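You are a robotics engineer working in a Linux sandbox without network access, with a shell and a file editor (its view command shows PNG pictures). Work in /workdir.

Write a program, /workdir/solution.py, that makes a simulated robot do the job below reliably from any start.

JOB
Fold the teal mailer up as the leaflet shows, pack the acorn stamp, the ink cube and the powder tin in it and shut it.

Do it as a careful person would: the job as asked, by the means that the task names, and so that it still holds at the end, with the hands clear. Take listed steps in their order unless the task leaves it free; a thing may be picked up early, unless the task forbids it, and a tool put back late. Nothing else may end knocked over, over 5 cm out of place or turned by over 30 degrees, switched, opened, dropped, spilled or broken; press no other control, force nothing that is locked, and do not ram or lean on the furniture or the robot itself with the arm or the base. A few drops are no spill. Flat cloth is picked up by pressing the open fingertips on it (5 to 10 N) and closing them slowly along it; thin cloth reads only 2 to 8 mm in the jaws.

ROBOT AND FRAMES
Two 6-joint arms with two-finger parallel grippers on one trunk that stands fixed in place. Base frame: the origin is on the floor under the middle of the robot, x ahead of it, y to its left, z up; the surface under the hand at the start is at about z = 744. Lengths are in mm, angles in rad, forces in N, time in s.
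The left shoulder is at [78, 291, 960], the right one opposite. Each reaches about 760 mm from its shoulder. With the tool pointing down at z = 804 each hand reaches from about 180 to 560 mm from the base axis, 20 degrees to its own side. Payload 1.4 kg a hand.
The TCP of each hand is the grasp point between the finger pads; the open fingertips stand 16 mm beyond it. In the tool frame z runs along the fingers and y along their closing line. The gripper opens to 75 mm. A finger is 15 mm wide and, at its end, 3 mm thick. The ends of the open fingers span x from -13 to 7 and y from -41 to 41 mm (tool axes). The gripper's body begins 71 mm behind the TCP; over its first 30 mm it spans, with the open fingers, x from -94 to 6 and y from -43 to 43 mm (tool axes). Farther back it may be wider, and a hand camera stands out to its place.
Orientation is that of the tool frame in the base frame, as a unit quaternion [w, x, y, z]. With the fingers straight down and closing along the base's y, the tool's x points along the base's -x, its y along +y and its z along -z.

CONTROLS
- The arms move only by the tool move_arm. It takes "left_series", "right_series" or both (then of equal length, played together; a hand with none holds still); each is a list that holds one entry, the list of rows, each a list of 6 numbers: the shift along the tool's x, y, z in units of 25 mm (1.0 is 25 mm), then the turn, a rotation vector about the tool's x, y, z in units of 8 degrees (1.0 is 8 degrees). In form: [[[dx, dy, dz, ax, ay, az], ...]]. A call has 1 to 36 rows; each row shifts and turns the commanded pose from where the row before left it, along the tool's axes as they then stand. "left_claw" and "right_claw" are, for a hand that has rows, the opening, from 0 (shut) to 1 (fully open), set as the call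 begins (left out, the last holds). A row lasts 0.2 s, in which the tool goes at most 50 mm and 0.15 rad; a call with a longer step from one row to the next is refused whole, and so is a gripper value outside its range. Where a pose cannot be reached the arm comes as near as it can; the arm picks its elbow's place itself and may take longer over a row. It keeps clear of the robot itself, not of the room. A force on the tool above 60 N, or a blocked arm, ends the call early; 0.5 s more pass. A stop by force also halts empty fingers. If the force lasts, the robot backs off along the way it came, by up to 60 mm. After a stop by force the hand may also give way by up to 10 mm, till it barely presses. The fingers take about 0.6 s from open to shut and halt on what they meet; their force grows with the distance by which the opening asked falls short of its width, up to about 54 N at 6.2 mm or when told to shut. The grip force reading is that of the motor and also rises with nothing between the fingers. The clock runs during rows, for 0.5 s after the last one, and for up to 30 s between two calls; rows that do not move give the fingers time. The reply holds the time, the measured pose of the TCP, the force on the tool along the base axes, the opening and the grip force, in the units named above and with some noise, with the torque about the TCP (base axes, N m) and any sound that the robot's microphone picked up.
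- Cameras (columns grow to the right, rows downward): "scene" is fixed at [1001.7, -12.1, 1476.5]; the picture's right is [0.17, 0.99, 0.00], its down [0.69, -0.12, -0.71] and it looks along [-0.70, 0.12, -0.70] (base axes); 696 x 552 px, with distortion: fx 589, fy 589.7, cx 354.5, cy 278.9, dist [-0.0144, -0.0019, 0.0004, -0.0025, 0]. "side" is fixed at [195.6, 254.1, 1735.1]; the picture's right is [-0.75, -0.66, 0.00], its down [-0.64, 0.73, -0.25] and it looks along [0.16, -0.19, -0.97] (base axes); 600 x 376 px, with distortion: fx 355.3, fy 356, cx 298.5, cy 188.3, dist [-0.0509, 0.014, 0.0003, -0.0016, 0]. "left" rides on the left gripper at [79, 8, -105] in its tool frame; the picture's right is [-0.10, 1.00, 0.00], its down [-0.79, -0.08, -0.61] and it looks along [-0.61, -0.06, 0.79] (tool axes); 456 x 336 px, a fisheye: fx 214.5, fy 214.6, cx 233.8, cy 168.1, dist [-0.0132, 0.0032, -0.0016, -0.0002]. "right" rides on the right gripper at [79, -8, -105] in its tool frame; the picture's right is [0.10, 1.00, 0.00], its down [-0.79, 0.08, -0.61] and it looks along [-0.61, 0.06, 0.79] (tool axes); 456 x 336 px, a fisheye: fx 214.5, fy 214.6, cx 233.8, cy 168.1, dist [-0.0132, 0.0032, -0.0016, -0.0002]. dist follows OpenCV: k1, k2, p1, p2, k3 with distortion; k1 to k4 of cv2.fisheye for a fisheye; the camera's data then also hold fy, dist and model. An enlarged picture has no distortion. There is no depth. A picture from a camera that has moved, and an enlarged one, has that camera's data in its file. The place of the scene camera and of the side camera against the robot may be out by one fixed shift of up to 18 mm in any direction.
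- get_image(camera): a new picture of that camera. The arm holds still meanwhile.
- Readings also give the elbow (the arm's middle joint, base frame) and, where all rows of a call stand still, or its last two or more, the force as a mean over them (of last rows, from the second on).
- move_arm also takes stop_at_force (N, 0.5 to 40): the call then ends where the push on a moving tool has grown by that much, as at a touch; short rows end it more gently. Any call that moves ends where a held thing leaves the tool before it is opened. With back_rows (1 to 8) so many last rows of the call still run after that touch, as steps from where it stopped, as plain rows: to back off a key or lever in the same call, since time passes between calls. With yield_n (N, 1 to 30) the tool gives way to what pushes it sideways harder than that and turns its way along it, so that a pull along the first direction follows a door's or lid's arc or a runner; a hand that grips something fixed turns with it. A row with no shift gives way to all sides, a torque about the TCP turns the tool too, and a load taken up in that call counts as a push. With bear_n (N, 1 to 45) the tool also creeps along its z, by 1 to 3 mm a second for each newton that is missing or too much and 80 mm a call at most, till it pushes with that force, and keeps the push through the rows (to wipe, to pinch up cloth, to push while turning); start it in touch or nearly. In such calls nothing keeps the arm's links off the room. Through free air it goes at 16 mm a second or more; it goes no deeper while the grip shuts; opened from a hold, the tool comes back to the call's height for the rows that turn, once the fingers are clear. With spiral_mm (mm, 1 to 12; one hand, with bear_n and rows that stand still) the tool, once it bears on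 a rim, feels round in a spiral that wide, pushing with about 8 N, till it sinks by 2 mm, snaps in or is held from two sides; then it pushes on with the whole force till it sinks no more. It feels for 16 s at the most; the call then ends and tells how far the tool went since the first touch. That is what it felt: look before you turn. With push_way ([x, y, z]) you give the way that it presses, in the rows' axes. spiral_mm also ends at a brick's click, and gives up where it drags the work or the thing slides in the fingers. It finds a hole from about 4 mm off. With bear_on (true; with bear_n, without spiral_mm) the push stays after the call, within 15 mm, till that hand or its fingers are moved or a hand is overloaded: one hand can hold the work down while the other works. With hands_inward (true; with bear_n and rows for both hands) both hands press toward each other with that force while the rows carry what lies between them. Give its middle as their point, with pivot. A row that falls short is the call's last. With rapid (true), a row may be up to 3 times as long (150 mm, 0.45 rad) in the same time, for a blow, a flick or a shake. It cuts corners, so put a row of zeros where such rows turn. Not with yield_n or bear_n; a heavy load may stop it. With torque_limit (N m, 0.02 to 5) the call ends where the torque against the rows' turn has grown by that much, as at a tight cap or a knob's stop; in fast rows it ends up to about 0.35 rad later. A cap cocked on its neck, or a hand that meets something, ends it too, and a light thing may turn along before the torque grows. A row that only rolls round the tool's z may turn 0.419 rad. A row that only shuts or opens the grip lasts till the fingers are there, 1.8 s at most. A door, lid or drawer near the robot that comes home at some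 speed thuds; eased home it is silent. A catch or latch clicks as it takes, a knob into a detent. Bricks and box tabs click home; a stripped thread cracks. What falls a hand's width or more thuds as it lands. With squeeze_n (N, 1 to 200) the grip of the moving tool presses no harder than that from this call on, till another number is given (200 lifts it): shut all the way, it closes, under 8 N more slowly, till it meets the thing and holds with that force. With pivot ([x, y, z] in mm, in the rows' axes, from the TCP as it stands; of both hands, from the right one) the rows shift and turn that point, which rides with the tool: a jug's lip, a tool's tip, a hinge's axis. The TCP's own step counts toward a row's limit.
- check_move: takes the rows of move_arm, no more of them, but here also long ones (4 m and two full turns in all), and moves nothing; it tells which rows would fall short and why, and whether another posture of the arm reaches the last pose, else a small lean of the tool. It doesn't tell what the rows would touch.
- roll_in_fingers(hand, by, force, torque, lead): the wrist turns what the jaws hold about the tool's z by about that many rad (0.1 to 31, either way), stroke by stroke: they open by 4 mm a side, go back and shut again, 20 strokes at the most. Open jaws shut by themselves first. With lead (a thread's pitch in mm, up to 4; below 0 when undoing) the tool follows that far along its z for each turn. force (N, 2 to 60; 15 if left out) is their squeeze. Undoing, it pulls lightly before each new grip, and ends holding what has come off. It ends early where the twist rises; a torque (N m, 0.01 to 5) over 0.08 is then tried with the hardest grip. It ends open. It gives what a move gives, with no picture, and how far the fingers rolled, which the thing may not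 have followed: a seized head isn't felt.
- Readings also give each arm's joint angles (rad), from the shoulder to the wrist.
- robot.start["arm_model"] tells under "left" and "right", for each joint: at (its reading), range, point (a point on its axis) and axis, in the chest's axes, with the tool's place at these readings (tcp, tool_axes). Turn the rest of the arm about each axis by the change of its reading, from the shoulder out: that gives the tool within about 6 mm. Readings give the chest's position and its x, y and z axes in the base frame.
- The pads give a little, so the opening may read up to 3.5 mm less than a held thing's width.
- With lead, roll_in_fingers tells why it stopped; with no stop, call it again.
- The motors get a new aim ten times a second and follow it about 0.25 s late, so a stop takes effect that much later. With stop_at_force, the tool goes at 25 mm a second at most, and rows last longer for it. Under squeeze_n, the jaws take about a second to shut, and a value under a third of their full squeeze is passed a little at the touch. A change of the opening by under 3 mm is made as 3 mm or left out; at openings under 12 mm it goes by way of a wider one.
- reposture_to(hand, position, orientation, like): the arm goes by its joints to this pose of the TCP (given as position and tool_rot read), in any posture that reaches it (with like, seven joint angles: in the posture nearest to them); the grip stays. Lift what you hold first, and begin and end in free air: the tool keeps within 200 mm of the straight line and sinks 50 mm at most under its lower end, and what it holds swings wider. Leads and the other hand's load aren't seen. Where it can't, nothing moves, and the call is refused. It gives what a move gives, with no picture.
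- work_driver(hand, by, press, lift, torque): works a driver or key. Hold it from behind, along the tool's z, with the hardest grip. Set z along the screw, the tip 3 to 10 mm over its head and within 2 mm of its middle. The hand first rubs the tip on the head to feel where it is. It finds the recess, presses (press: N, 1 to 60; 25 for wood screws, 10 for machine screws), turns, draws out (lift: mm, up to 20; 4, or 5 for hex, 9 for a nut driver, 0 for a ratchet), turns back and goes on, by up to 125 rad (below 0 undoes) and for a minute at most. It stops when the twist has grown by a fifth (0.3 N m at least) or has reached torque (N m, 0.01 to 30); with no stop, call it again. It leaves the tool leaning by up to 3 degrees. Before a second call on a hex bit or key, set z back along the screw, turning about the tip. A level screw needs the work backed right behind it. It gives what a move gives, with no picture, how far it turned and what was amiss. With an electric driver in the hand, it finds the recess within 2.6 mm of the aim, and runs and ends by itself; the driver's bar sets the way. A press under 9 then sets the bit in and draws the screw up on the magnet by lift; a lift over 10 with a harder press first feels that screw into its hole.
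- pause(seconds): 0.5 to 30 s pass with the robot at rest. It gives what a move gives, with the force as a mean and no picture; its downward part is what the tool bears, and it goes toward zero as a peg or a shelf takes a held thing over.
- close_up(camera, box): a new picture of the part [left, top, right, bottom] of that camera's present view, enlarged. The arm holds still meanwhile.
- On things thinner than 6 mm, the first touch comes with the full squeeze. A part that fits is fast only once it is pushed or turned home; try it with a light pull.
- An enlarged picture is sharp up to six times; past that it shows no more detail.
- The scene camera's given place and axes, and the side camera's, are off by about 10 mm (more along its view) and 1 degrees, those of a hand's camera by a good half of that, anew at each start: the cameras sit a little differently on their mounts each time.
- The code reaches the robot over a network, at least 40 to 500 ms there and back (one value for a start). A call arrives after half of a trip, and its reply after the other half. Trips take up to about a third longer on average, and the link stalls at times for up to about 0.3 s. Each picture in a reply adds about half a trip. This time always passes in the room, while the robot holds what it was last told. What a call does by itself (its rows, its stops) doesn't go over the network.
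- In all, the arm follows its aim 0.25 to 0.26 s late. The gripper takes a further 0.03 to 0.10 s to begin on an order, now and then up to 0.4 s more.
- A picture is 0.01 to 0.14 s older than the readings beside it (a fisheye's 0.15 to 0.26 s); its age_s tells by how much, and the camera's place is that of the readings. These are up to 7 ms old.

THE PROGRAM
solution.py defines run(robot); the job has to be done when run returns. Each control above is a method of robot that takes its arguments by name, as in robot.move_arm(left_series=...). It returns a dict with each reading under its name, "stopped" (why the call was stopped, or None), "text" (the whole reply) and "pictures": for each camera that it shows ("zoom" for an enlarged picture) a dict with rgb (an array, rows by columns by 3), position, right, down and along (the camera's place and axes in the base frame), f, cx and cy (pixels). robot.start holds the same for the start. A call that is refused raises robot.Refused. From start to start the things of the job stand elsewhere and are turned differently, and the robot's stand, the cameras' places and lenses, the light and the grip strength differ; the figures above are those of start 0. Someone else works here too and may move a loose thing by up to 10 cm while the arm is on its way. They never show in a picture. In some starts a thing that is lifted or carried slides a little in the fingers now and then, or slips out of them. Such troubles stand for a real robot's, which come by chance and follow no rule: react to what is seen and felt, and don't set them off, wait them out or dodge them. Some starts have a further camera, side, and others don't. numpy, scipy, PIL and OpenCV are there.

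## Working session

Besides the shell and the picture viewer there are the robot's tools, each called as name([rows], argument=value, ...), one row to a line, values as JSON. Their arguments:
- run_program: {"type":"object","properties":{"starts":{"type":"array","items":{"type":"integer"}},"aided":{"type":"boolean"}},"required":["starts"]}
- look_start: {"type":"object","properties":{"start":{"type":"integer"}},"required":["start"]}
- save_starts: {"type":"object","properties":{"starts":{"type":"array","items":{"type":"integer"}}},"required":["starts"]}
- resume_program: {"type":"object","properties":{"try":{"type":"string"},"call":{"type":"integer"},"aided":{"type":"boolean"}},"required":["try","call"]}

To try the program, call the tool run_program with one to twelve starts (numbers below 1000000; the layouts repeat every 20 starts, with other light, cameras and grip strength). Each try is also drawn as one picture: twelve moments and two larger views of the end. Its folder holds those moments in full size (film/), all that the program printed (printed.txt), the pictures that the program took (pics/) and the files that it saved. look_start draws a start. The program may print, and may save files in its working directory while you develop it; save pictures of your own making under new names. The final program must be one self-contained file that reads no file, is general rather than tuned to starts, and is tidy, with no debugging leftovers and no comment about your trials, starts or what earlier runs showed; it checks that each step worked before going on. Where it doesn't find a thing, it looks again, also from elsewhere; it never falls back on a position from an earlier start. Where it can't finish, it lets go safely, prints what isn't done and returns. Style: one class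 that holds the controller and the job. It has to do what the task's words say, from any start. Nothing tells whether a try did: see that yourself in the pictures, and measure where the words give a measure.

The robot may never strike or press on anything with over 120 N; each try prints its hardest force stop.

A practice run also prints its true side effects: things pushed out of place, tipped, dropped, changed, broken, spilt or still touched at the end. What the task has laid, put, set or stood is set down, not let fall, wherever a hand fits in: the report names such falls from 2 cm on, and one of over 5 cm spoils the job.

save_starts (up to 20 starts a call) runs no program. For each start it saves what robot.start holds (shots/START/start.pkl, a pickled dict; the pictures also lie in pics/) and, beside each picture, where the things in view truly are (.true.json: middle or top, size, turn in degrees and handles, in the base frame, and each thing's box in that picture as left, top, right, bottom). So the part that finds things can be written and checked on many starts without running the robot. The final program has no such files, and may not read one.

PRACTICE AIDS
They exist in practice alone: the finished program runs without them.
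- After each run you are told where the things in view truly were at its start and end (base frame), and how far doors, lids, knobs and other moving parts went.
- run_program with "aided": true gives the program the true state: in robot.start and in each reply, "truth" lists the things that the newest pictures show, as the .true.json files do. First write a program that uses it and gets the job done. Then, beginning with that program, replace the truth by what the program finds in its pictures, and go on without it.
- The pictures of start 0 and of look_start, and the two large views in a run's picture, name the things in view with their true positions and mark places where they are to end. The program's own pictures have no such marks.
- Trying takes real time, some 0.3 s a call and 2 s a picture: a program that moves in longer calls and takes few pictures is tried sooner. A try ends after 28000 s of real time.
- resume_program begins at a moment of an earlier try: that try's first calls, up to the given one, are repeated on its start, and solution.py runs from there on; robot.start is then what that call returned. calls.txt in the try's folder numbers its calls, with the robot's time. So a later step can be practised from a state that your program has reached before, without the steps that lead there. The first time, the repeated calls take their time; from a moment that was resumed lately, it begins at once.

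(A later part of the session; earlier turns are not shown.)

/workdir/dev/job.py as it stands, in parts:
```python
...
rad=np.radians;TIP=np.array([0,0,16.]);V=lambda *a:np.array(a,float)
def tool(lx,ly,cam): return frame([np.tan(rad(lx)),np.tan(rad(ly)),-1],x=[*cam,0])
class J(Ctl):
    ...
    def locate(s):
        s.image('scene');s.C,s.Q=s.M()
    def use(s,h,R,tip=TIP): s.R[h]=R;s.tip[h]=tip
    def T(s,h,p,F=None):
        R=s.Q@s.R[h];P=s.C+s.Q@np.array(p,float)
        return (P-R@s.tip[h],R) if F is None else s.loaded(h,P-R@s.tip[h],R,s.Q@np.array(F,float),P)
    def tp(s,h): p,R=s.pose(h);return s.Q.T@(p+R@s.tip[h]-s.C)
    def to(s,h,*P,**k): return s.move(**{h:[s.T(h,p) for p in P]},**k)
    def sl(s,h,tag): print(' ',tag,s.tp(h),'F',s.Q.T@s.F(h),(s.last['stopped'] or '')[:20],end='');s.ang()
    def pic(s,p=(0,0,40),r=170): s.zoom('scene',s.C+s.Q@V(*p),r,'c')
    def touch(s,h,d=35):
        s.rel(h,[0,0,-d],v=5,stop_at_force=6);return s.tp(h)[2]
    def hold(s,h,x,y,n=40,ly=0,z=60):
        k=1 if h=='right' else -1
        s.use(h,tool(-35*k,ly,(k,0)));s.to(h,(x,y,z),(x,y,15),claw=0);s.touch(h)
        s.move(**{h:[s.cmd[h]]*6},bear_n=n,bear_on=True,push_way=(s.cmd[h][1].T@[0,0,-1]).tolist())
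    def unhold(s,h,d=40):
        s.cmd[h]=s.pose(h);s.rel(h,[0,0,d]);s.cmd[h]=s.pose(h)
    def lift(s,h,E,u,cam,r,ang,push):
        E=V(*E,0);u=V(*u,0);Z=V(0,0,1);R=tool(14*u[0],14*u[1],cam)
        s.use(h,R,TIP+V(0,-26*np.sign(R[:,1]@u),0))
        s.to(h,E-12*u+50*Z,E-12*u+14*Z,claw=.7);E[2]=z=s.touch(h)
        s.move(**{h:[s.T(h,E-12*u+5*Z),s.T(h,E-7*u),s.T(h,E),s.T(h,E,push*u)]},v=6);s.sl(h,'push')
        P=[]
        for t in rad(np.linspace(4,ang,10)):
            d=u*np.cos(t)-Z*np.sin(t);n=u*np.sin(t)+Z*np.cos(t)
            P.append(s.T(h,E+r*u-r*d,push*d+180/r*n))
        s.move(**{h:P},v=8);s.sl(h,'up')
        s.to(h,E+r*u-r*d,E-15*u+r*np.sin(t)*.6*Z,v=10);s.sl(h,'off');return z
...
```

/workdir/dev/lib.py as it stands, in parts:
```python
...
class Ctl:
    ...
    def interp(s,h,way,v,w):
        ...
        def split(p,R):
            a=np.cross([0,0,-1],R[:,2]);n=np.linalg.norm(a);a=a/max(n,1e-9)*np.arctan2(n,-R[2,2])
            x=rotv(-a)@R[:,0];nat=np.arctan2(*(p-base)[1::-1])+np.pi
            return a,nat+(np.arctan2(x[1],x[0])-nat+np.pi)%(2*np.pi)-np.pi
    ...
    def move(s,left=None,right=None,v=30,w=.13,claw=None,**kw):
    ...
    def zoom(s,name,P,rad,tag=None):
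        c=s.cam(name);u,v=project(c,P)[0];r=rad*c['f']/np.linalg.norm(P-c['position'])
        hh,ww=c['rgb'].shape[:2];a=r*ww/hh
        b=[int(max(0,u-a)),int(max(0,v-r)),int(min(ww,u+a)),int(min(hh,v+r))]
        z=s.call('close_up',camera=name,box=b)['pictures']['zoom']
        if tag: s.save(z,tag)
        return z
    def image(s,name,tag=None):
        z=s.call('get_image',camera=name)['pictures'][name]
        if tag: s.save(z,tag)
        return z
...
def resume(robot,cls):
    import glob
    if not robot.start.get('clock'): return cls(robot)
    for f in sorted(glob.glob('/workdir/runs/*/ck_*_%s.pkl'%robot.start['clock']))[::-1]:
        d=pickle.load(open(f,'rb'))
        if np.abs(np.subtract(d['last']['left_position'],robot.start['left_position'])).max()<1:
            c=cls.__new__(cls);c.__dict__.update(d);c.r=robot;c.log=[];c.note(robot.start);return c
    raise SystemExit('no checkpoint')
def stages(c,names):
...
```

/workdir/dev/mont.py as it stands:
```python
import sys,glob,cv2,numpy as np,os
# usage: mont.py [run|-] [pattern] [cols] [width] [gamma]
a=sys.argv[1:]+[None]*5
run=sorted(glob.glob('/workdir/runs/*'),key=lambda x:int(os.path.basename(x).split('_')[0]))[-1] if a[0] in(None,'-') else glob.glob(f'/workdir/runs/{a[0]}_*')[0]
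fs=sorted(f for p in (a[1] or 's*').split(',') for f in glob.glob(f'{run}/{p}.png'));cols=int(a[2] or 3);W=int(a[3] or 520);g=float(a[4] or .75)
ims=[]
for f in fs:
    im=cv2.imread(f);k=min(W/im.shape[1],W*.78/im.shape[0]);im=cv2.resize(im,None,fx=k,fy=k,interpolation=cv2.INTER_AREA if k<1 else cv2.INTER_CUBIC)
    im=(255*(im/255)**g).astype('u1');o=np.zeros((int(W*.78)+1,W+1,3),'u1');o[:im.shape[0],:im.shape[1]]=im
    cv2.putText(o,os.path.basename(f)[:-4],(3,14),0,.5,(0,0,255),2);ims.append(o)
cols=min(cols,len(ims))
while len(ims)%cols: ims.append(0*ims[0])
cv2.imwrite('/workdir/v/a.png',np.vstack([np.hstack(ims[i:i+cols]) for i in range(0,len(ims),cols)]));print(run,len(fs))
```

```bash
cd /workdir/dev; python - <<'E'
s=open('job.py').read()
s=s[:s.index("    def lift(")]+'''    def lift(s,h,E,u,cam,r,ang,push,torque,side=(0,0)):
        E=V(*E,0);u=V(*u,0);Z=V(0,0,1);R=tool(14*u[0]+side[0],14*u[1]+side[1],cam)
        s.use(h,R,TIP+V(0,-26*np.sign(R[:,1]@u),0))
        s.to(h,E+10*u+50*Z,E+10*u+16*Z,claw=.7);E[2]=z=s.touch(h)-3
        s.move(**{h:[s.T(h,E+10*u+10*Z),s.T(h,E-10*u+8*Z),s.T(h,E-10*u+3*Z),s.T(h,E-7*u),s.T(h,E),s.T(h,E,push*u)]},v=6);s.sl(h,'push')
        P=[]
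        for t in rad(np.linspace(4,ang,10)):
            d=u*np.cos(t)-Z*np.sin(t);n=u*np.sin(t)+Z*np.cos(t)
            P.append(s.T(h,E+r*u-r*d,push*d+torque/r*n))
        s.move(**{h:P},v=8);s.sl(h,'up')
        s.to(h,E+r*u-r*d,E-15*u+r*np.sin(t)*.6*Z,v=10);s.sl(h,'off');return z
    def park(s,*hs):
        s.move(**{h:[(V(300,400 if h=='left' else -300,950),tool(0,0,(-1,0)))] for h in hs})
    def back1(s):
        s.park(*H);s.hold('right',45,10,40)
        s.lift('left',(-134,175),(1,0),(0,-1),50,45,8,96,(0,10))
    def arc(s,a,b):
        P=[]
        for t in np.linspace(a,b,int(abs(a-b)/8)+2):
            s.use('left',tool(42,np.interp(t,[0,90,180],[25,5,-10]),(0,-1)));t=rad(t)
            P.append(s.T('left',(-105,54+120*np.cos(t),3+120*np.sin(t))))
        s.move(left=P,v=20)
    def back2(s):
        h='left';s.use(h,tool(42,25,(0,-1)))
        s.to(h,(-155,172,30),(-150,172,5),claw=0);s.sl(h,'low')
        s.to(h,(-125,174,5),(-105,174,12),v=8);s.sl(h,'in');s.pic()
        s.arc(5,45);s.sl(h,45);s.arc(45,95);s.sl(h,95);s.pic();s.arc(95,42);s.sl(h,'rest')
    def back3(s):
        h='left';s.unhold('right');s.hold('right',185,0,30)
        s.arc(42,130);s.sl(h,130);s.arc(130,165);s.sl(h,165);s.arc(165,178);s.sl(h,178);s.pic()
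        s.arc(178,75);s.sl(h,'rest');s.to(h,(-190,80,130),(-190,-60,130));s.pic()
    def front1(s):
        s.unhold('right');s.locate();s.hold('right',50,20,40,8)
        s.lift('left',(-40,-111.5),(0,1),(-1,0),57.5,45,13,187,(6,0))
    def front2(s):
        h='left';s.use(h,tool(15,25,(-1,0)));X=-60
        s.to(h,(X,-125,20),(X,-120,6),claw=0)
        def arc(a,b,r=40): s.to(h,*[(X,-54-r*np.cos(t)-4*np.sin(t),1+r*np.sin(t)-4*np.cos(t)) for t in rad(np.linspace(a,b,int(abs(a-b)/10)+2))],v=10);s.sl(h,b)
        arc(20,45);arc(45,90);arc(90,140);arc(140,170);arc(170,185);arc(185,195);s.pic();arc(180,60);s.to(h,(X,-100,100));s.pic()
def run(robot):
    stages(resume(robot,J),'back1 back2 back3 front1 front2'.split())
'''
open('job.py','w').write(s)
E
python dry.py 374,121,-84 370,30,-90 390,190,-90
```

```text
## 374,121,-84
front1:58 lift:28 touch:18  arm 14 (6, 6)
front1:58 lift:29  arm 1 (6, 6)
front1:58 lift:34  arm 3 (6, 6)
front2:61  plate -4
front2:63 arc:62  plate 4
front2:63 arc:62  arm 9 (6, 6)
front2:63 arc:62  arm 8 (6, 6)
front2:63 arc:62  arm 8 (6, 6)
front2:63 arc:62  arm 8 (6, 6)
## 370,30,-90
front1:58 lift:28 touch:18  arm 14 (6, 6)
front1:58 lift:29  arm 1 (6, 6)
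front1:58 lift:34  arm 3 (6, 6)
front2:61  plate -3
front2:63 arc:62  plate 5
front2:63 arc:62  arm 9 (6, 6)
front2:63 arc:62  arm 8 (6, 6)
front2:63 arc:62  arm 8 (6, 6)
front2:63 arc:62  arm 8 (6, 6)
## 390,190,-90
front1:58 lift:28 touch:18  arm 14 (6, 6)
front1:58 lift:29  arm -3 (6, 6)
front1:58 lift:34  arm 0 (6, 6)
front2:63 arc:62  arm 9 (6, 6)
front2:63 arc:62  arm 8 (6, 6)
front2:63 arc:62  arm 8 (6, 6)
front2:63 arc:62  arm 8 (6, 6)
```

```bash
cd /workdir/dev; sed -i "s/s.hold('right',50,20,40,8)/s.hold('right',55,22,40,4)/; s/(-40,-111.5),(0,1),(-1,0),57.5,45,13,187,(6,0)/(-42,-111.5),(0,1),(-1,0),57.5,45,13,187,(10,0)/; s/tool(15,25,(-1,0));X=-60/tool(18,20,(-1,0));X=-62/" job.py; python dry.py 374,121,-84
```

```text
## 374,121,-84
front1:58 lift:29  arm 11 (6, 6)
front1:58 lift:34  arm 13 (6, 6)
front2:61  plate -4
front2:63 arc:62  plate 4
```

run_program(starts=[14], aided=true)

```text
start 14: the program ran to its end; ended at 80 s after 44 calls; force stops 0; side effects: so mailer is still touched; picture: runs/021_start14/film.png
truly, at the start (base frame, mm): teal mailer middle [374.0, 121.0, 737.0], turned -84.0 degrees; acorn stamp middle [485.0, -214.0, 753.0], turned 34.0 degrees; teal mailer inside top [378.0, 121.0, 738.0], turned -84.0 degrees; ink cube middle [522.0, -275.0, 751.0], turned 20.0 degrees; powder tin middle [549.0, -341.0, 752.0], turned 38.0 degrees; teal mailer front wall middle [292.0, 112.0, 737.0], turned to 0.0 degrees (shut 90.0, open 0.0); teal mailer right front ear middle [305.0, -3.0, 737.0], turned to -0.0 degrees (shut 90.0, open 0.0); teal mailer right outer wall middle [387.0, -3.0, 737.0], turned to -0.0 degrees (shut 90.0, open 0.0); teal mailer back wall middle [457.0, 130.0, 737.0], turned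 to -0.0 degrees (shut 90.0, open 0.0); teal mailer right wall top middle [390.0, -36.0, 737.0], turned to 0.0 degrees (shut 90.0, open 0.0); teal mailer left front ear middle [280.0, 228.0, 737.0], turned to -0.0 degrees (shut 90.0, open 0.0); teal mailer left outer wall middle [361.0, 245.0, 737.0], turned to -0.0 degrees (shut 90.0, open 0.0); teal mailer right back ear middle [467.0, 14.0, 737.0], turned to 0.0 degrees (shut 90.0, open 0.0); teal mailer right inner wall middle [394.0, -67.0, 737.0], turned to 0.0 degrees (shut 90.0, open 0.0); teal mailer left wall top middle [357.0, 277.0, 737.0], turned to 0.0 degrees (shut 90.0, open 0.0); teal mailer left back ear middle [443.0, 245.0, 737.0], turned to 0.0 degrees (shut 90.0, open 0.0)
truly, at the end (base frame, mm): teal mailer middle [378.0, 125.0, 737.0], turned -86.0 degrees; acorn stamp middle [485.0, -214.0, 753.0], turned 34.0 degrees; teal mailer inside top [382.0, 125.0, 738.0], turned -86.0 degrees; ink cube middle [522.0, -275.0, 751.0], turned 20.0 degrees; powder tin middle [549.0, -341.0, 752.0], turned 38.0 degrees; teal mailer right outer wall middle [387.0, 0.0, 737.0], turned to 0.0 degrees (shut 90.0, open 0.0); teal mailer right back ear middle [467.0, 14.0, 737.0], turned to -0.0 degrees (shut 90.0, open 0.0); teal mailer left front ear middle [289.0, 235.0, 737.0], turned to 0.0 degrees (shut 90.0, open 0.0); teal mailer front wall middle [296.0, 119.0, 737.0], turned to 0.0 degrees (shut 90.0, open 0.0); teal mailer back wall middle [461.0, 130.0, 737.0], turned to 0.1 degrees (shut 90.0, open 0.0); teal mailer right wall top middle [389.0, -32.0, 737.0], turned to -0.1 degrees (shut 90.0, open 0.0); teal mailer right front ear middle [305.0, 3.0, 737.0], turned to 0.0 degrees (shut 90.0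, open 0.0); teal mailer right inner wall middle [391.0, -64.0, 737.0], turned to 0.1 degrees (shut 90.0, open 0.0); teal mailer right lid wing middle [550.0, 30.0, 737.0], turned to -0.0 degrees (shut 90.0, open 0.0); teal mailer left outer wall middle [370.0, 249.0, 737.0], turned to 0.2 degrees (shut 90.0, open 0.0); teal mailer lid middle [542.0, 136.0, 737.0], turned to -0.2 degrees (shut 90.0, open 0.0)
truly, parts that move: teal mailer front wall turns from 90 (shut) to 0 (open) degrees: 0 at the start, 0 to 0 on the way, 0 at the end; teal mailer right front ear turns from 90 (shut) to 0 (open) degrees: -0 at the start, -0 to -0 on the way, 0 at the end; teal mailer right outer wall turns from 90 (shut) to 0 (open) degrees: -0 at the start, -0 to -0 on the way, 0 at the end; teal mailer back wall turns from 90 (shut) to 0 (open) degrees: -0 at the start, -0 to 0.3 on the way, 0.1 at the end; teal mailer right wall top turns from 90 (shut) to 0 (open) degrees: 0 at the start, -0.1 to 0 on the way, -0.1 at the end; teal mailer left front ear turns from 90 (shut) to 0 (open) degrees: -0 at the start, -0 to -0 on the way, 0 at the end; teal mailer left outer wall turns from 90 (shut) to 0 (open) degrees: -0 at the start, -0 to 0.2 on the way, 0.2 at the end; teal mailer right back ear turns from 90 (shut) to 0 (open) degrees: 0 at the start, 0 to 0 on the way, -0 at the end
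== back1 from call 1
  push [-127.8  174.7   -0.1] F [-6.8  5.4  1.6]      [374.0, 121.0, 737.0] -84.0 0 {}
  up [-116.6  174.7   31.3] F [-7.3  0.2  3.4]      [374.0, 121.0, 737.0] -84.0 0 {'llw': 40}
  off [-148.1  175.    20.7] F [0.9 1.8 1. ]      [374.0, 121.0, 737.0] -84.0 0 {'llw': 16}
     [374.0, 121.0, 737.0] -84.0 0 {'llw': 16}
== back2 from call 11
  low [-150.   171.9    3.9] F [-0.2 -0.8  2.2]      [374.0, 121.0, 737.0] -84.0 0 {'llw': 16}
  in [-124.1  174.6    0.2] F [-13.4  -0.8   3. ]      [374.0, 121.0, 737.0] -84.0 0 {'llw': 16}
  45 [-105.4  139.    86.6] F [-1.5  4.4 -0.8]      [374.0, 122.0, 737.0] -84.0 0 {'llw': 27}
  95 [-103.8   43.7  121.9] F [ 1.3 -2.6  0.7]      [374.0, 122.0, 737.0] -84.0 0 {'llw': 27}
  rest [-103.9  142.6   83.1] F [-0.  -4.   1.6]      [374.0, 122.0, 737.0] -84.0 0 {'llw': 27}
     [374.0, 122.0, 737.0] -84.0 0 {'llw': 27}
== back3 from call 19
  130 [-104.8  -23.9   94.6] F [-1.   1.8 -1.2]      [374.0, 122.0, 737.0] -84.0 0 {'llw': 27}
  165 [-103.7  -62.4   36.2] F [-1.2 -0.3  1.3]      [374.0, 122.0, 737.0] -84.0 0 {'llw': 27}
  178 [-103.9  -66.2    9.2] F [ 0.3 -1.2  1.4]      [374.0, 122.0, 737.0] -84.0 0 {'llw': 27}
  rest [-105.    84.4  120. ] F [ 0.9 -3.   0.4]      [374.0, 122.0, 737.0] -84.0 0 {'llw': 27}
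     [374.0, 122.0, 737.0] -84.0 0 {'llw': 27}
== front1 from call 31
  push [-29.  -63.7  16.3] F [-0.1  0.2 -1.9]      [378.0, 124.0, 737.0] -86.0 0 {'llw': 27}
  up [-33.4 -52.2  52.3] F [ 0.7 -0.2 -1.2]      [378.0, 125.0, 737.0] -86.0 0 {'llw': 27}
  off [ -41.8 -126.4   26.9] F [0.7 1.5 0.6]      [378.0, 125.0, 737.0] -86.0 0 {'llw': 27}
     [378.0, 125.0, 737.0] -86.0 0 {'llw': 27}
== front2 from call 42
!! 43 left hand  n: row 2 (row 2: the arm would meet the robot's body; short by 4.0 mm and 0.017 rad)
== end at call 44
```

```bash
cd /workdir; cat > dev/l <<'E'
#!/bin/bash
cd /workdir; d=$(ls -d runs/* | sort -t/ -k2 -n | tail -1); head -${1:-30} $d/printed.txt | cut -c1-170; python dev/mont.py - 's*' ${2:-4} ${3:-420} 2>&1 | tail -1
E
chmod +x dev/l; dev/l 18
```

```text
== back1 from call 1
  push [-127.8  174.7   -0.1] F [-6.8  5.4  1.6]      [374.0, 121.0, 737.0] -84.0 0 {}
  up [-116.6  174.7   31.3] F [-7.3  0.2  3.4]      [374.0, 121.0, 737.0] -84.0 0 {'llw': 40}
  off [-148.1  175.    20.7] F [0.9 1.8 1. ]      [374.0, 121.0, 737.0] -84.0 0 {'llw': 16}
     [374.0, 121.0, 737.0] -84.0 0 {'llw': 16}
== back2 from call 11
  low [-150.   171.9    3.9] F [-0.2 -0.8  2.2]      [374.0, 121.0, 737.0] -84.0 0 {'llw': 16}
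  in [-124.1  174.6    0.2] F [-13.4  -0.8   3. ]      [374.0, 121.0, 737.0] -84.0 0 {'llw': 16}
  45 [-105.4  139.    86.6] F [-1.5  4.4 -0.8]      [374.0, 122.0, 737.0] -84.0 0 {'llw': 27}
  95 [-103.8   43.7  121.9] F [ 1.3 -2.6  0.7]      [374.0, 122.0, 737.0] -84.0 0 {'llw': 27}
  rest [-103.9  142.6   83.1] F [-0.  -4.   1.6]      [374.0, 122.0, 737.0] -84.0 0 {'llw': 27}
     [374.0, 122.0, 737.0] -84.0 0 {'llw': 27}
== back3 from call 19
  130 [-104.8  -23.9   94.6] F [-1.   1.8 -1.2]      [374.0, 122.0, 737.0] -84.0 0 {'llw': 27}
  165 [-103.7  -62.4   36.2] F [-1.2 -0.3  1.3]      [374.0, 122.0, 737.0] -84.0 0 {'llw': 27}
  178 [-103.9  -66.2    9.2] F [ 0.3 -1.2  1.4]      [374.0, 122.0, 737.0] -84.0 0 {'llw': 27}
  rest [-105.    84.4  120. ] F [ 0.9 -3.   0.4]      [374.0, 122.0, 737.0] -84.0 0 {'llw': 27}
     [374.0, 122.0, 737.0] -84.0 0 {'llw': 27}
/workdir/runs/021_start14 5
```

View /workdir/v/a.png

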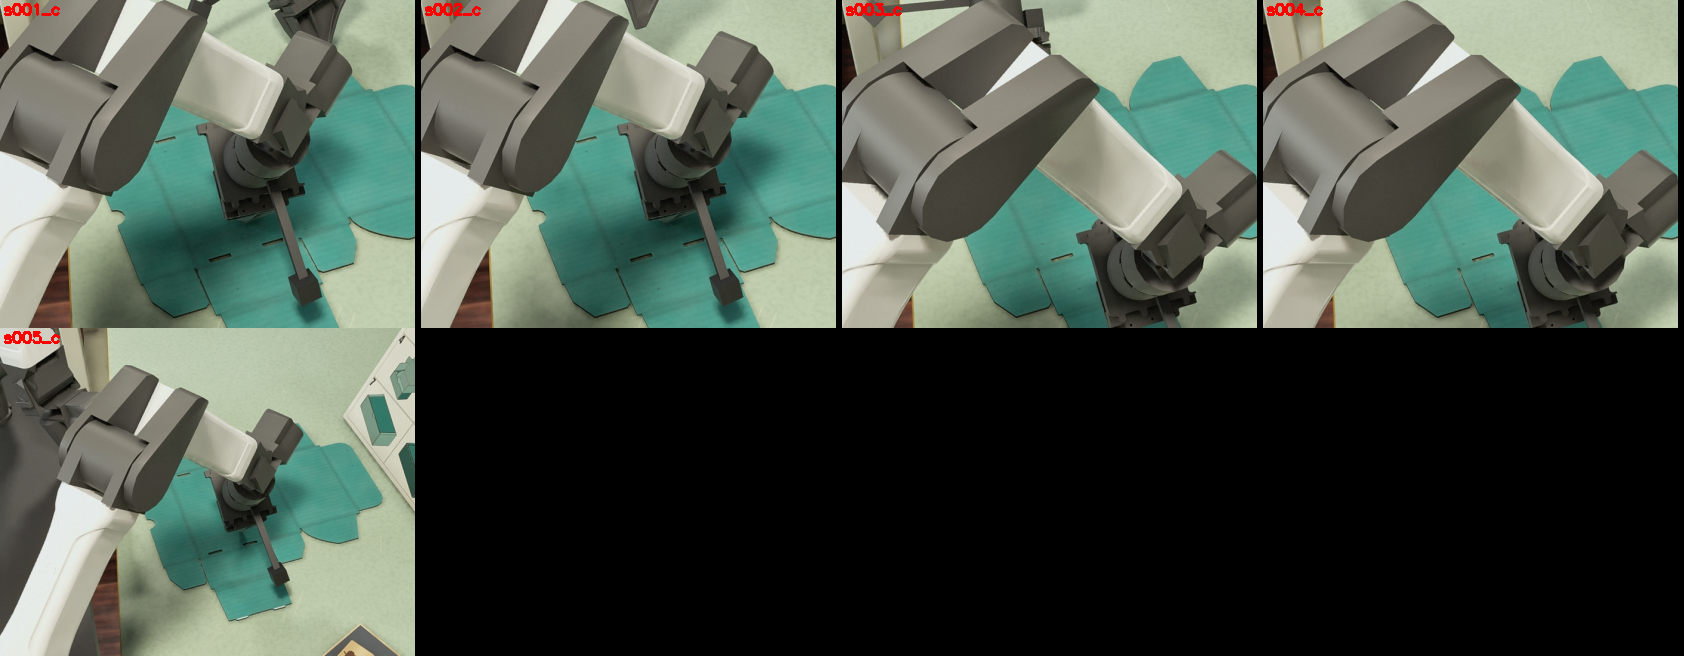

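```bash
cd /workdir/dev
python - <<'E'
s=open('job.py').read()
s=s.replace("""    def back1(s):
        s.park(*H);s.hold('right',45,10,40)
        s.lift('left',(-134,175),(1,0),(0,-1),50,45,8,96,(0,10))
""","""    def flip(s):
        s.park(*H);h='left';X=-40;N=V(0,0,-25);tip=TIP+V(0,37.5,0)*np.sign(tool(0,0,(-1,0))[1,1])
        def pose(t,**k):
            P=[]
            for a in np.atleast_1d(t): s.use(h,tool(0,a,(-1,0)),tip);P.append(s.T(h,E,N))
            s.move(left=P,v=8,w=.06,**k);s.sl(h,f'tilt {a:.1f} {til():.1f} gap {s.last["left_finger_gap"]}')
        til=lambda:np.degrees(np.arcsin((s.Q.T@s.pose(h)[1])[1,2]))
        s.use(h,tool(0,6,(-1,0)),tip);s.to(h,(X,-45,60),(X,-45,16),claw=1);E=V(X,-45,s.touch(h));s.sl(h,'touch')
        pose(6);z0=s.tp(h)[2];pose(-11);a=til()+np.degrees((s.tp(h)[2]-z0)/78)+.3
        pose(a);pose(2*a-til());a=2*a-til()
        pose([a]*5,claw=0,squeeze_n=14);s.zoom(h,s.C+s.Q@V(X,-80,0),60,'f')
        tip[1]*=s.last['left_finger_gap']/75
        pose(np.linspace(a,a-15,4));pose(np.linspace(a-15,a-42,6));s.zoom(h,s.C+s.Q@V(X,-80,20),60,'f')
        s.to(h,E,claw=1,squeeze_n=200);s.to(h,E+V(0,0,60));s.sl(h,'off');s.park(h)
    def back1(s):
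        s.locate();s.hold('right',45,10,40)
        s.lift('left',(-134,175),(1,0),(0,-1),50,95,8,96,(0,10))
""")
s=s.replace("np.linspace(4,ang,10)","np.arange(4,ang+1,5)").replace("push*d+torque/r*n","push*max(.3,np.cos(t))*d+torque/r*n")
s=s.replace("""        s.to(h,(-155,172,30),(-150,172,5),claw=0);s.sl(h,'low')
        s.to(h,(-125,174,5),(-105,174,12),v=8);s.sl(h,'in');s.pic()
        s.arc(5,45);s.sl(h,45);s.arc(45,95);s.sl(h,95);s.pic();s.arc(95,42);s.sl(h,'rest')
""","""        s.to(h,(-155,172,30),(-140,172,12),claw=0);s.sl(h,'low')
        s.to(h,(-84,174,12),v=8);s.sl(h,'in');s.image(h,'h')
        s.arc(5,55,-84);s.sl(h,55);s.image(h,'h');s.arc(55,25,-84);s.arc(25,10,-105);s.sl(h,'rest');s.arc(10,45);s.sl(h,45);s.arc(45,95);s.sl(h,95);s.pic();s.arc(95,42);s.sl(h,'rest')
""").replace("def arc(s,a,b):","def arc(s,a,b,x=-72):").replace("(-105,54+120","(x,54+120")
s=s.replace("""        s.lift('left',(-42,-111.5),(0,1),(-1,0),57.5,45,13,187,(10,0))
""","")
s=s[:s.index("    def front2")]+'''    def front2(s):
        h='left';s.use(h,tool(18,12,(-1,0)));X=-62
        s.to(h,(X,-122,50),(X,-122,7),claw=0)
        E=V(X,-54,0);u=V(0,1,0);Z=V(0,0,1);P=[]
        for t in rad(np.arange(17,76,6)):
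            d=u*np.cos(t)-Z*np.sin(t);n=u*np.sin(t)+Z*np.cos(t)
            P.append(s.T(h,E-57.5*d-10*Z-5*u,5*np.cos(t)*d+3*n))
        s.move(left=P,v=8);s.sl(h,75)
        def arc(a,b,r=40): s.to(h,*[(X,-54-r*np.cos(t)-4*np.sin(t),1+r*np.sin(t)-4*np.cos(t)) for t in rad(np.linspace(a,b,int(abs(a-b)/10)+2))],v=10);s.sl(h,b)
        arc(80,140);arc(140,170);arc(170,185);arc(185,195);s.image(h,'h');arc(180,60);s.to(h,(X,-100,100));s.image('right','r')
def run(robot):
    stages(resume(robot,J),'flip back1 back2 back3 front1 front2'.split())
'''
s=s.replace("s.zoom('scene',s.C+s.Q@V(*p),r,'c')","s.zoom('side',s.C+s.Q@V(*p),r,'c')")
open('job.py','w').write(s)
E
python dry.py 374,121,-84
```

```text
## 374,121,-84
flip:50 pose:43  table -10
flip:51  ik 40 l[0.4, 1.31, 0.98, 1.54, 1.19, -1.23], table 1
flip:51  ik 86 l[0.4, 1.18, 0.96, 1.54, 1.19, -1.23]
flip:51 park:37  ik 51 l[0.37, 1.08, 1.13, 1.54, 1.23, -1.13]
```

run_program(starts=[14], aided=true)

```text
start 14: the program ran to its end; ended at 21 s after 15 calls; force stops 2, the hardest at 90 N; side effects: none; picture: runs/022_start14/film.png
truly, at the start (base frame, mm): teal mailer middle [374.0, 121.0, 737.0], turned -84.0 degrees; acorn stamp middle [485.0, -214.0, 753.0], turned 34.0 degrees; teal mailer inside top [378.0, 121.0, 738.0], turned -84.0 degrees; ink cube middle [522.0, -275.0, 751.0], turned 20.0 degrees; powder tin middle [549.0, -341.0, 752.0], turned 38.0 degrees; teal mailer front wall middle [292.0, 112.0, 737.0], turned to 0.0 degrees (shut 90.0, open 0.0); teal mailer right front ear middle [305.0, -3.0, 737.0], turned to -0.0 degrees (shut 90.0, open 0.0); teal mailer right outer wall middle [387.0, -3.0, 737.0], turned to -0.0 degrees (shut 90.0, open 0.0); teal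 mailer back wall middle [457.0, 130.0, 737.0], turned to -0.0 degrees (shut 90.0, open 0.0); teal mailer right wall top middle [390.0, -36.0, 737.0], turned to 0.0 degrees (shut 90.0, open 0.0); teal mailer left front ear middle [280.0, 228.0, 737.0], turned to -0.0 degrees (shut 90.0, open 0.0); teal mailer left outer wall middle [361.0, 245.0, 737.0], turned to -0.0 degrees (shut 90.0, open 0.0); teal mailer right back ear middle [467.0, 14.0, 737.0], turned to 0.0 degrees (shut 90.0, open 0.0); teal mailer right inner wall middle [394.0, -67.0, 737.0], turned to 0.0 degrees (shut 90.0, open 0.0); teal mailer left wall top middle [357.0, 277.0, 737.0], turned to 0.0 degrees (shut 90.0, open 0.0); teal mailer left back ear middle [443.0, 245.0, 737.0], turned to 0.0 degrees (shut 90.0, open 0.0)
truly, at the end (base frame, mm): teal mailer middle [375.0, 121.0, 737.0], turned -84.0 degrees; acorn stamp middle [485.0, -214.0, 753.0], turned 34.0 degrees; teal mailer inside top [379.0, 121.0, 738.0], turned -84.0 degrees; ink cube middle [522.0, -275.0, 751.0], turned 20.0 degrees; powder tin middle [549.0, -341.0, 752.0], turned 38.0 degrees; teal mailer front wall middle [292.0, 112.0, 737.0], turned to 0.0 degrees (shut 90.0, open 0.0); teal mailer left front ear middle [281.0, 228.0, 737.0], turned to 0.0 degrees (shut 90.0, open 0.0); teal mailer left outer wall middle [361.0, 245.0, 737.0], turned to 0.0 degrees (shut 90.0, open 0.0); teal mailer back wall middle [457.0, 130.0, 737.0], turned to -0.0 degrees (shut 90.0, open 0.0); teal mailer left wall top middle [358.0, 277.0, 737.0], turned to -0.0 degrees (shut 90.0, open 0.0); teal mailer left back ear middle [444.0, 245.0, 737.0], turned to 0.0 degrees (shut 90.0, open 0.0); teal mailer right front ear middle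 [306.0, -3.0, 737.0], turned to 0.0 degrees (shut 90.0, open 0.0); teal mailer right outer wall middle [388.0, -3.0, 737.0], turned to 0.0 degrees (shut 90.0, open 0.0); teal mailer left inner wall middle [355.0, 309.0, 737.0], turned to -0.0 degrees (shut 90.0, open 0.0); teal mailer right back ear middle [468.0, 14.0, 737.0], turned to 0.0 degrees (shut 90.0, open 0.0); teal mailer right wall top middle [391.0, -36.0, 737.0], turned to -0.0 degrees (shut 90.0, open 0.0)
truly, parts that move: teal mailer front wall turns from 90 (shut) to 0 (open) degrees: 0 at the start, 0 to 0 on the way, 0 at the end; teal mailer right front ear turns from 90 (shut) to 0 (open) degrees: -0 at the start, -0 to -0 on the way, 0 at the end; teal mailer right outer wall turns from 90 (shut) to 0 (open) degrees: -0 at the start, -0 to -0 on the way, 0 at the end; teal mailer back wall turns from 90 (shut) to 0 (open) degrees: -0 at the start, -0 to -0 on the way, -0 at the end; teal mailer right wall top turns from 90 (shut) to 0 (open) degrees: 0 at the start, 0 to 0 on the way, -0 at the end; teal mailer left front ear turns from 90 (shut) to 0 (open) degrees: -0 at the start, -0 to -0 on the way, 0 at the end; teal mailer left outer wall turns from 90 (shut) to 0 (open) degrees: -0 at the start, -0 to -0 on the way, 0 at the end; teal mailer right back ear turns from 90 (shut) to 0 (open) degrees: 0 at the start, 0 to 0 on the way, 0 at the end
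== flip from call 1
  touch [-39.6 -46.6   7.1] F [1.8 1.4 2.8] stopped in row 4 (le     [374.0, 121.0, 737.0] -84.0 0 {}
  tilt 6.0 3.4 gap 74.1 [-39.8 -51.9   1.7] F [ 0.1  7.2 23. ]      [374.0, 121.0, 737.0] -84.0 0 {}
  tilt -11.0 -11.6 gap 74.7 [-39.2 -46.9   0.3] F [-1.2 -1.8 14.7]      [374.0, 121.0, 737.0] -84.0 0 {}
  tilt -12.4 -13.2 gap 74.7 [-39.3 -46.7   0.1] F [-1.7 -2.3 17.4]      [374.0, 121.0, 737.0] -84.0 0 {}
  tilt -11.5 -12.6 gap 74.7 [-38.1 -47.5   0.6] F [ 2.   1.4 14.4]      [374.0, 121.0, 737.0] -84.0 0 {}
  tilt -12.1 -11.0 gap 49.8 [-37.8 -38.1  -1.6] F [-2.2  0.8  9.7]      [374.0, 121.0, 737.0] -84.0 0 {}
  tilt -27.1 -24.4 gap 5.7 [-36.6 -31.1  -9. ] F [-1.6 -1.8  7.1]      [374.0, 121.0, 737.0] -84.0 0 {}
  tilt -54.1 -44.6 gap 0.0 [-33.8 -18.  -16.6] F [1.1 2.2 4.2] stopped in row 12 (l     [375.0, 121.0, 737.0] -84.0 0 {}
!! unreachable left 65.3 [0.41, 1.28, 0.99, 1.54, 1.16, -1.25]
!! 14 left hand  n: row 1 (row 1: joint 4 at its end (1 is at the shoulder); short by 16.0 mm and 0.087 rad)
== end at call 15
```

```bash
cd /workdir; dev/l 26
```

```text
== flip from call 1
  touch [-39.6 -46.6   7.1] F [1.8 1.4 2.8] stopped in row 4 (le     [374.0, 121.0, 737.0] -84.0 0 {}
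  tilt 6.0 3.4 gap 74.1 [-39.8 -51.9   1.7] F [ 0.1  7.2 23. ]      [374.0, 121.0, 737.0] -84.0 0 {}
  tilt -11.0 -11.6 gap 74.7 [-39.2 -46.9   0.3] F [-1.2 -1.8 14.7]      [374.0, 121.0, 737.0] -84.0 0 {}
  tilt -12.4 -13.2 gap 74.7 [-39.3 -46.7   0.1] F [-1.7 -2.3 17.4]      [374.0, 121.0, 737.0] -84.0 0 {}
  tilt -11.5 -12.6 gap 74.7 [-38.1 -47.5   0.6] F [ 2.   1.4 14.4]      [374.0, 121.0, 737.0] -84.0 0 {}
  tilt -12.1 -11.0 gap 49.8 [-37.8 -38.1  -1.6] F [-2.2  0.8  9.7]      [374.0, 121.0, 737.0] -84.0 0 {}
  tilt -27.1 -24.4 gap 5.7 [-36.6 -31.1  -9. ] F [-1.6 -1.8  7.1]      [374.0, 121.0, 737.0] -84.0 0 {}
  tilt -54.1 -44.6 gap 0.0 [-33.8 -18.  -16.6] F [1.1 2.2 4.2] stopped in row 12 (l     [375.0, 121.0, 737.0] -84.0 0 {}
!! unreachable left 65.3 [0.41, 1.28, 0.99, 1.54, 1.16, -1.25]
!! 14 left hand  n: row 1 (row 1: joint 4 at its end (1 is at the shoulder); short by 16.0 mm and 0.087 rad)
== end at call 15
/workdir/runs/022_start14 3
```

View /workdir/v/a.png

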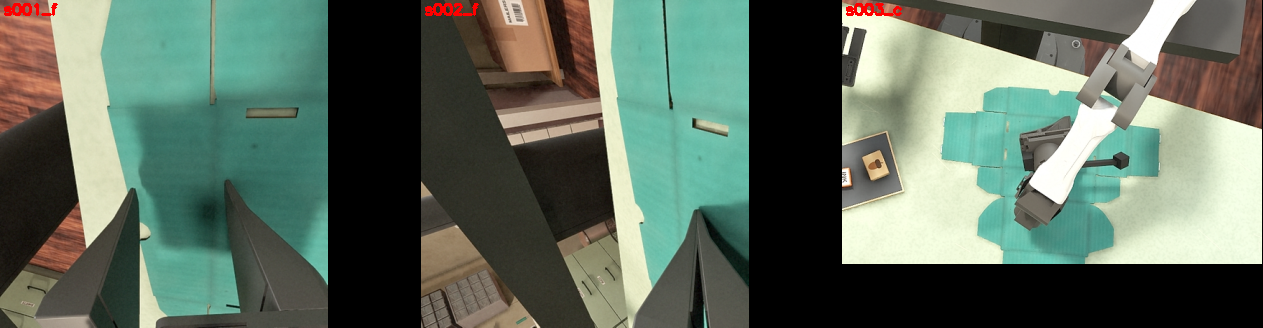

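```bash
cd /workdir/dev; python - <<'E'
s=open('job.py').read()
s=s.replace("s.use(h,tool(0,6,(-1,0)),tip);s.to(h,(X,-45,60)","s.use(h,tool(0,-7,(-1,0)),tip);s.to(h,(X,-45,60)")
s=s.replace("pose(6);z0=s.tp(h)[2];pose(-11);a=til()+np.degrees((s.tp(h)[2]-z0)/78)+.3","pose(-7);z0=s.tp(h)[2];E[2]+=5;pose(11);a=til()-np.degrees((s.tp(h)[2]-z0)/78)-.3;E[2]=z0")
s=s.replace("pose([a]*5,claw=0","pose([a]*8,claw=0").replace("pose(np.linspace(a-15,a-42,6))","N[2]=-20;pose(np.linspace(a-15,a-30,4))")
open('job.py','w').write(s)
E
python dry.py 374,121,-84
```

```text
## 374,121,-84
```

run_program(starts=[14], aided=true)

```text
start 14: the program ran to its end; ended at 116 s after 68 calls; force stops 0; side effects: so mailer is still touched; picture: runs/023_start14/film.png
truly, at the start (base frame, mm): teal mailer middle [374.0, 121.0, 737.0], turned -84.0 degrees; acorn stamp middle [485.0, -214.0, 753.0], turned 34.0 degrees; teal mailer inside top [378.0, 121.0, 738.0], turned -84.0 degrees; ink cube middle [522.0, -275.0, 751.0], turned 20.0 degrees; powder tin middle [549.0, -341.0, 752.0], turned 38.0 degrees; teal mailer front wall middle [292.0, 112.0, 737.0], turned to 0.0 degrees (shut 90.0, open 0.0); teal mailer right front ear middle [305.0, -3.0, 737.0], turned to -0.0 degrees (shut 90.0, open 0.0); teal mailer right outer wall middle [387.0, -3.0, 737.0], turned to -0.0 degrees (shut 90.0, open 0.0); teal mailer back wall middle [457.0, 130.0, 737.0], turned to -0.0 degrees (shut 90.0, open 0.0); teal mailer right wall top middle [390.0, -36.0, 737.0], turned to 0.0 degrees (shut 90.0, open 0.0); teal mailer left front ear middle [280.0, 228.0, 737.0], turned to -0.0 degrees (shut 90.0, open 0.0); teal mailer left outer wall middle [361.0,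 245.0, 737.0], turned to -0.0 degrees (shut 90.0, open 0.0); teal mailer right back ear middle [467.0, 14.0, 737.0], turned to 0.0 degrees (shut 90.0, open 0.0); teal mailer right inner wall middle [394.0, -67.0, 737.0], turned to 0.0 degrees (shut 90.0, open 0.0); teal mailer left wall top middle [357.0, 277.0, 737.0], turned to 0.0 degrees (shut 90.0, open 0.0); teal mailer left back ear middle [443.0, 245.0, 737.0], turned to 0.0 degrees (shut 90.0, open 0.0)
truly, at the end (base frame, mm): teal mailer middle [374.0, 123.0, 737.0], turned -84.0 degrees; acorn stamp middle [485.0, -214.0, 753.0], turned 34.0 degrees; teal mailer inside top [378.0, 123.0, 738.0], turned -84.0 degrees; ink cube middle [522.0, -275.0, 751.0], turned 20.0 degrees; powder tin middle [549.0, -341.0, 752.0], turned 38.0 degrees; teal mailer right outer wall middle [388.0, -1.0, 737.0], turned to 0.0 degrees (shut 90.0, open 0.0); teal mailer right back ear middle [468.0, 16.0, 739.0], turned to 0.0 degrees (shut 90.0, open 0.0); teal mailer back wall middle [457.0, 132.0, 739.0], turned to 5.1 degrees (shut 90.0, open 0.0); teal mailer right wall top middle [391.0, -34.0, 737.0], turned to -0.1 degrees (shut 90.0, open 0.0); teal mailer right front ear middle [306.0, -1.0, 737.0], turned to -0.0 degrees (shut 90.0, open 0.0); teal mailer right inner wall middle [395.0, -65.0, 737.0], turned to 0.1 degrees (shut 90.0, open 0.0); teal mailer left front ear middle [281.0, 230.0, 737.0], turned to 0.0 degrees (shut 90.0, open 0.0); teal mailer front wall middle [292.0, 114.0, 737.0], turned to 0.1 degrees (shut 90.0, open 0.0); teal mailer right lid wing middle [550.0, 35.0, 746.0], turned to 0.0 degrees (shut 90.0, open 0.0); teal mailer lid middle [538.0, 141.0, 745.0], turned to -1.2 degrees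 (shut 90.0, open 0.0); teal mailer left outer wall middle [361.0, 247.0, 737.0], turned to 0.0 degrees (shut 90.0, open 0.0)
truly, parts that move: teal mailer front wall turns from 90 (shut) to 0 (open) degrees: 0 at the start, 0 to 0.1 on the way, 0.1 at the end; teal mailer right front ear turns from 90 (shut) to 0 (open) degrees: -0 at the start, -0 to -0 on the way, -0 at the end; teal mailer right outer wall turns from 90 (shut) to 0 (open) degrees: -0 at the start, -0.1 to -0 on the way, 0 at the end; teal mailer back wall turns from 90 (shut) to 0 (open) degrees: -0 at the start, -0 to 5.1 on the way, 5.1 at the end; teal mailer right wall top turns from 90 (shut) to 0 (open) degrees: 0 at the start, -0.1 to 0 on the way, -0.1 at the end; teal mailer left front ear turns from 90 (shut) to 0 (open) degrees: -0 at the start, -0 to -0 on the way, 0 at the end; teal mailer left outer wall turns from 90 (shut) to 0 (open) degrees: -0 at the start, -0 to -0 on the way, 0 at the end; teal mailer right back ear turns from 90 (shut) to 0 (open) degrees: 0 at the start, 0 to 0 on the way, 0 at the end
   0.2] F [-8.1  4.8  1.7]      [374.0, 121.0, 737.0] -84.0 0 {}
  up [-79.8 173.8  48.9] F [-2.6 -1.9  2.5]      [374.0, 121.0, 737.0] -84.0 0 {'llw': 93}
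  off [-148.8  173.    27.9] F [-0.1  0.2  1. ]      [374.0, 122.0, 737.0] -84.0 0 {'llw': 46}
     [374.0, 122.0, 737.0] -84.0 0 {'llw': 46}
== back2 from call 27
  low [-140.2  171.7   12.5] F [-0.7 -0.5  1.1]      [374.0, 122.0, 737.0] -84.0 0 {'llw': 41}
  in [-90.2 173.3   7.1] F [-3.3  4.3 -2.1]      [374.0, 122.0, 737.0] -84.0 0 {'llw': 65}
  55 [-84.4 122.9  99.2] F [-0.4  3.7 -0.7]      [374.0, 122.0, 737.0] -84.0 0 {'bw': 4, 'llw': 46, 'l': -1}
  rest [-103.6  170.8   24. ] F [-0.3  0.7  1.9]      [374.0, 122.0, 737.0] -84.0 0 {'bw': 4, 'llw': 39, 'l': -1}
  45 [-70.7 138.2  85.3] F [ 0.6  5.1 -2.7]      [374.0, 122.0, 737.0] -84.0 0 {'bw': 4, 'llw': 39, 'l': -1}
  95 [-71.5  43.1 121.3] F [-0.6 -3.2  0.2]      [374.0, 122.0, 737.0] -84.0 0 {'bw': 4, 'llw': 39, 'l': -1}
  rest [-70.7 140.9  83.3] F [-0.6 -3.7  1.1]      [374.0, 122.0, 737.0] -84.0 0 {'bw': 4, 'llw': 39, 'l': -1}
     [374.0, 122.0, 737.0] -84.0 0 {'bw': 4, 'llw': 39, 'l': -1}
== back3 from call 39
  130 [-70.8 -25.2  94.5] F [-1.1  0.9 -0.3]      [374.0, 122.0, 737.0] -84.0 0 {'bw': 5, 'llw': 39, 'l': -1}
  165 [-71.1 -63.7  34.2] F [0.3 0.6 1.9]      [374.0, 122.0, 737.0] -84.0 0 {'bw': 5, 'llw': 39, 'l': -1}
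  178 [-71.  -67.7   8. ] F [ 0.1 -1.1  2.3]      [374.0, 122.0, 737.0] -84.0 0 {'bw': 5, 'llw': 39, 'l': -1}
  rest [-71.   82.6 119. ] F [ 1.1 -1.9  0.4]      [374.0, 122.0, 737.0] -84.0 0 {'bw': 5, 'llw': 39, 'l': -1}
     [374.0, 122.0, 737.0] -84.0 0 {'bw': 5, 'llw': 39, 'l': -1}
== front1 from call 51
     [374.0, 122.0, 737.0] -84.0 0 {'bw': 5, 'llw': 39, 'l': -1}
== front2 from call 57
  75 [-56.2 -66.5  49.9] F [-0.7 -0.  -3.5]      [374.0, 122.0, 737.0] -84.0 0 {'bw': 5, 'llw': 39, 'l': -1}
  140 [-59.3 -30.   29.8] F [-0.4 -2.2  1.4]      [374.0, 123.0, 737.0] -84.0 0 {'bw': 5, 'llw': 39, 'l': -1}
  170 [-59.9 -19.   12.1] F [-1.6 -1.7  1.8]      [374.0, 123.0, 737.0] -84.0 0 {'bw': 5, 'llw': 39, 'l': -1}
  185 [-59.3 -18.1   3.9] F [-2.4 -4.5 12.3]      [374.0, 123.0, 737.0] -84.0 0 {'bw': 5, 'llw': 39, 'l': -1}
  195 [-61.2 -20.2  -0.9] F [-3.4 -9.8 36.3]      [374.0, 123.0, 737.0] -84.0 0 {'bw': 5, 'llw': 39, 'l': -1}
  60 [-59.  -80.7  34.3] F [-0.8  0.9  0.5]      [374.0, 123.0, 737.0] -84.0 0 {'bw': 5, 'llw': 39, 'l': -1}
     [374.0, 123.0, 737.0] -84.0 0 {'bw': 5, 'llw': 39, 'l': -1}
== end at call 68
```

```bash
cd /workdir; dev/l 22
```

```text
== flip from call 1
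  touch [-41.  -45.1   1.9] F [3.3 1.8 1.7] stopped in row 5 (le     [374.0, 121.0, 737.0] -84.0 0 {}
  tilt -7.0 -7.4 gap 74.7 [-39.8 -46.4  -0.3] F [ 0.3 -0.7 25. ]      [374.0, 121.0, 737.0] -84.0 0 {}
  tilt 11.0 7.3 gap 73.5 [-41.  -53.6   4. ] F [ 2.9  8.8 44.7]      [374.0, 121.0, 737.0] -84.0 0 {}
  tilt 3.8 1.4 gap 75.0 [-41.2 -52.   -3.6] F [-0.1  1.  32.5]      [374.0, 121.0, 737.0] -84.0 0 {}
  tilt 6.3 2.7 gap 73.9 [-40.5 -53.6  -2.4] F [ 3.  11.4 41. ]      [374.0, 121.0, 737.0] -84.0 0 {}
  tilt 4.9 1.7 gap 67.3 [-41.3 -55.2  -3.6] F [ 0.5  1.1 34.7]      [374.0, 121.0, 737.0] -84.0 0 {}
  tilt -10.1 -9.7 gap 36.3 [-38.8 -40.7  -3.3] F [-1.6  2.8 23.4]      [374.0, 121.0, 737.0] -84.0 0 {}
  tilt -25.1 -21.0 gap 0.4 [-35.2 -25.6 -11.5] F [-1.3  0.8  4.4]      [374.0, 121.0, 737.0] -84.0 0 {}
  off [-38.4 -46.1  58.4] F [ 0.3  0.9 -1.3]      [374.0, 121.0, 737.0] -84.0 0 {}
     [374.0, 121.0, 737.0] -84.0 0 {}
== back1 from call 17
  push [-127.9  174.     0.2] F [-8.1  4.8  1.7]      [374.0, 121.0, 737.0] -84.0 0 {}
  up [-79.8 173.8  48.9] F [-2.6 -1.9  2.5]      [374.0, 121.0, 737.0] -84.0 0 {'llw': 93}
  off [-148.8  173.    27.9] F [-0.1  0.2  1. ]      [374.0, 122.0, 737.0] -84.0 0 {'llw': 46}
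     [374.0, 122.0, 737.0] -84.0 0 {'llw': 46}
== back2 from call 27
  low [-140.2  171.7   12.5] F [-0.7 -0.5  1.1]      [374.0, 122.0, 737.0] -84.0 0 {'llw': 41}
  in [-90.2 173.3   7.1] F [-3.3  4.3 -2.1]      [374.0, 122.0, 737.0] -84.0 0 {'llw': 65}
  55 [-84.4 122.9  99.2] F [-0.4  3.7 -0.7]      [374.0, 122.0, 737.0] -84.0 0 {'bw': 4, 'llw': 46, 'l': -1}
  rest [-103.6  170.8   24. ] F [-0.3  0.7  1.9]      [374.0, 122.0, 737.0] -84.0 0 {'bw': 4, 'llw': 39, 'l': -1}
  45 [-70.7 138.2  85.3] F [ 0.6  5.1 -2.7]      [374.0, 122.0, 737.0] -84.0 0 {'bw': 4, 'llw': 39, 'l': -1}
/workdir/runs/023_start14 9
```

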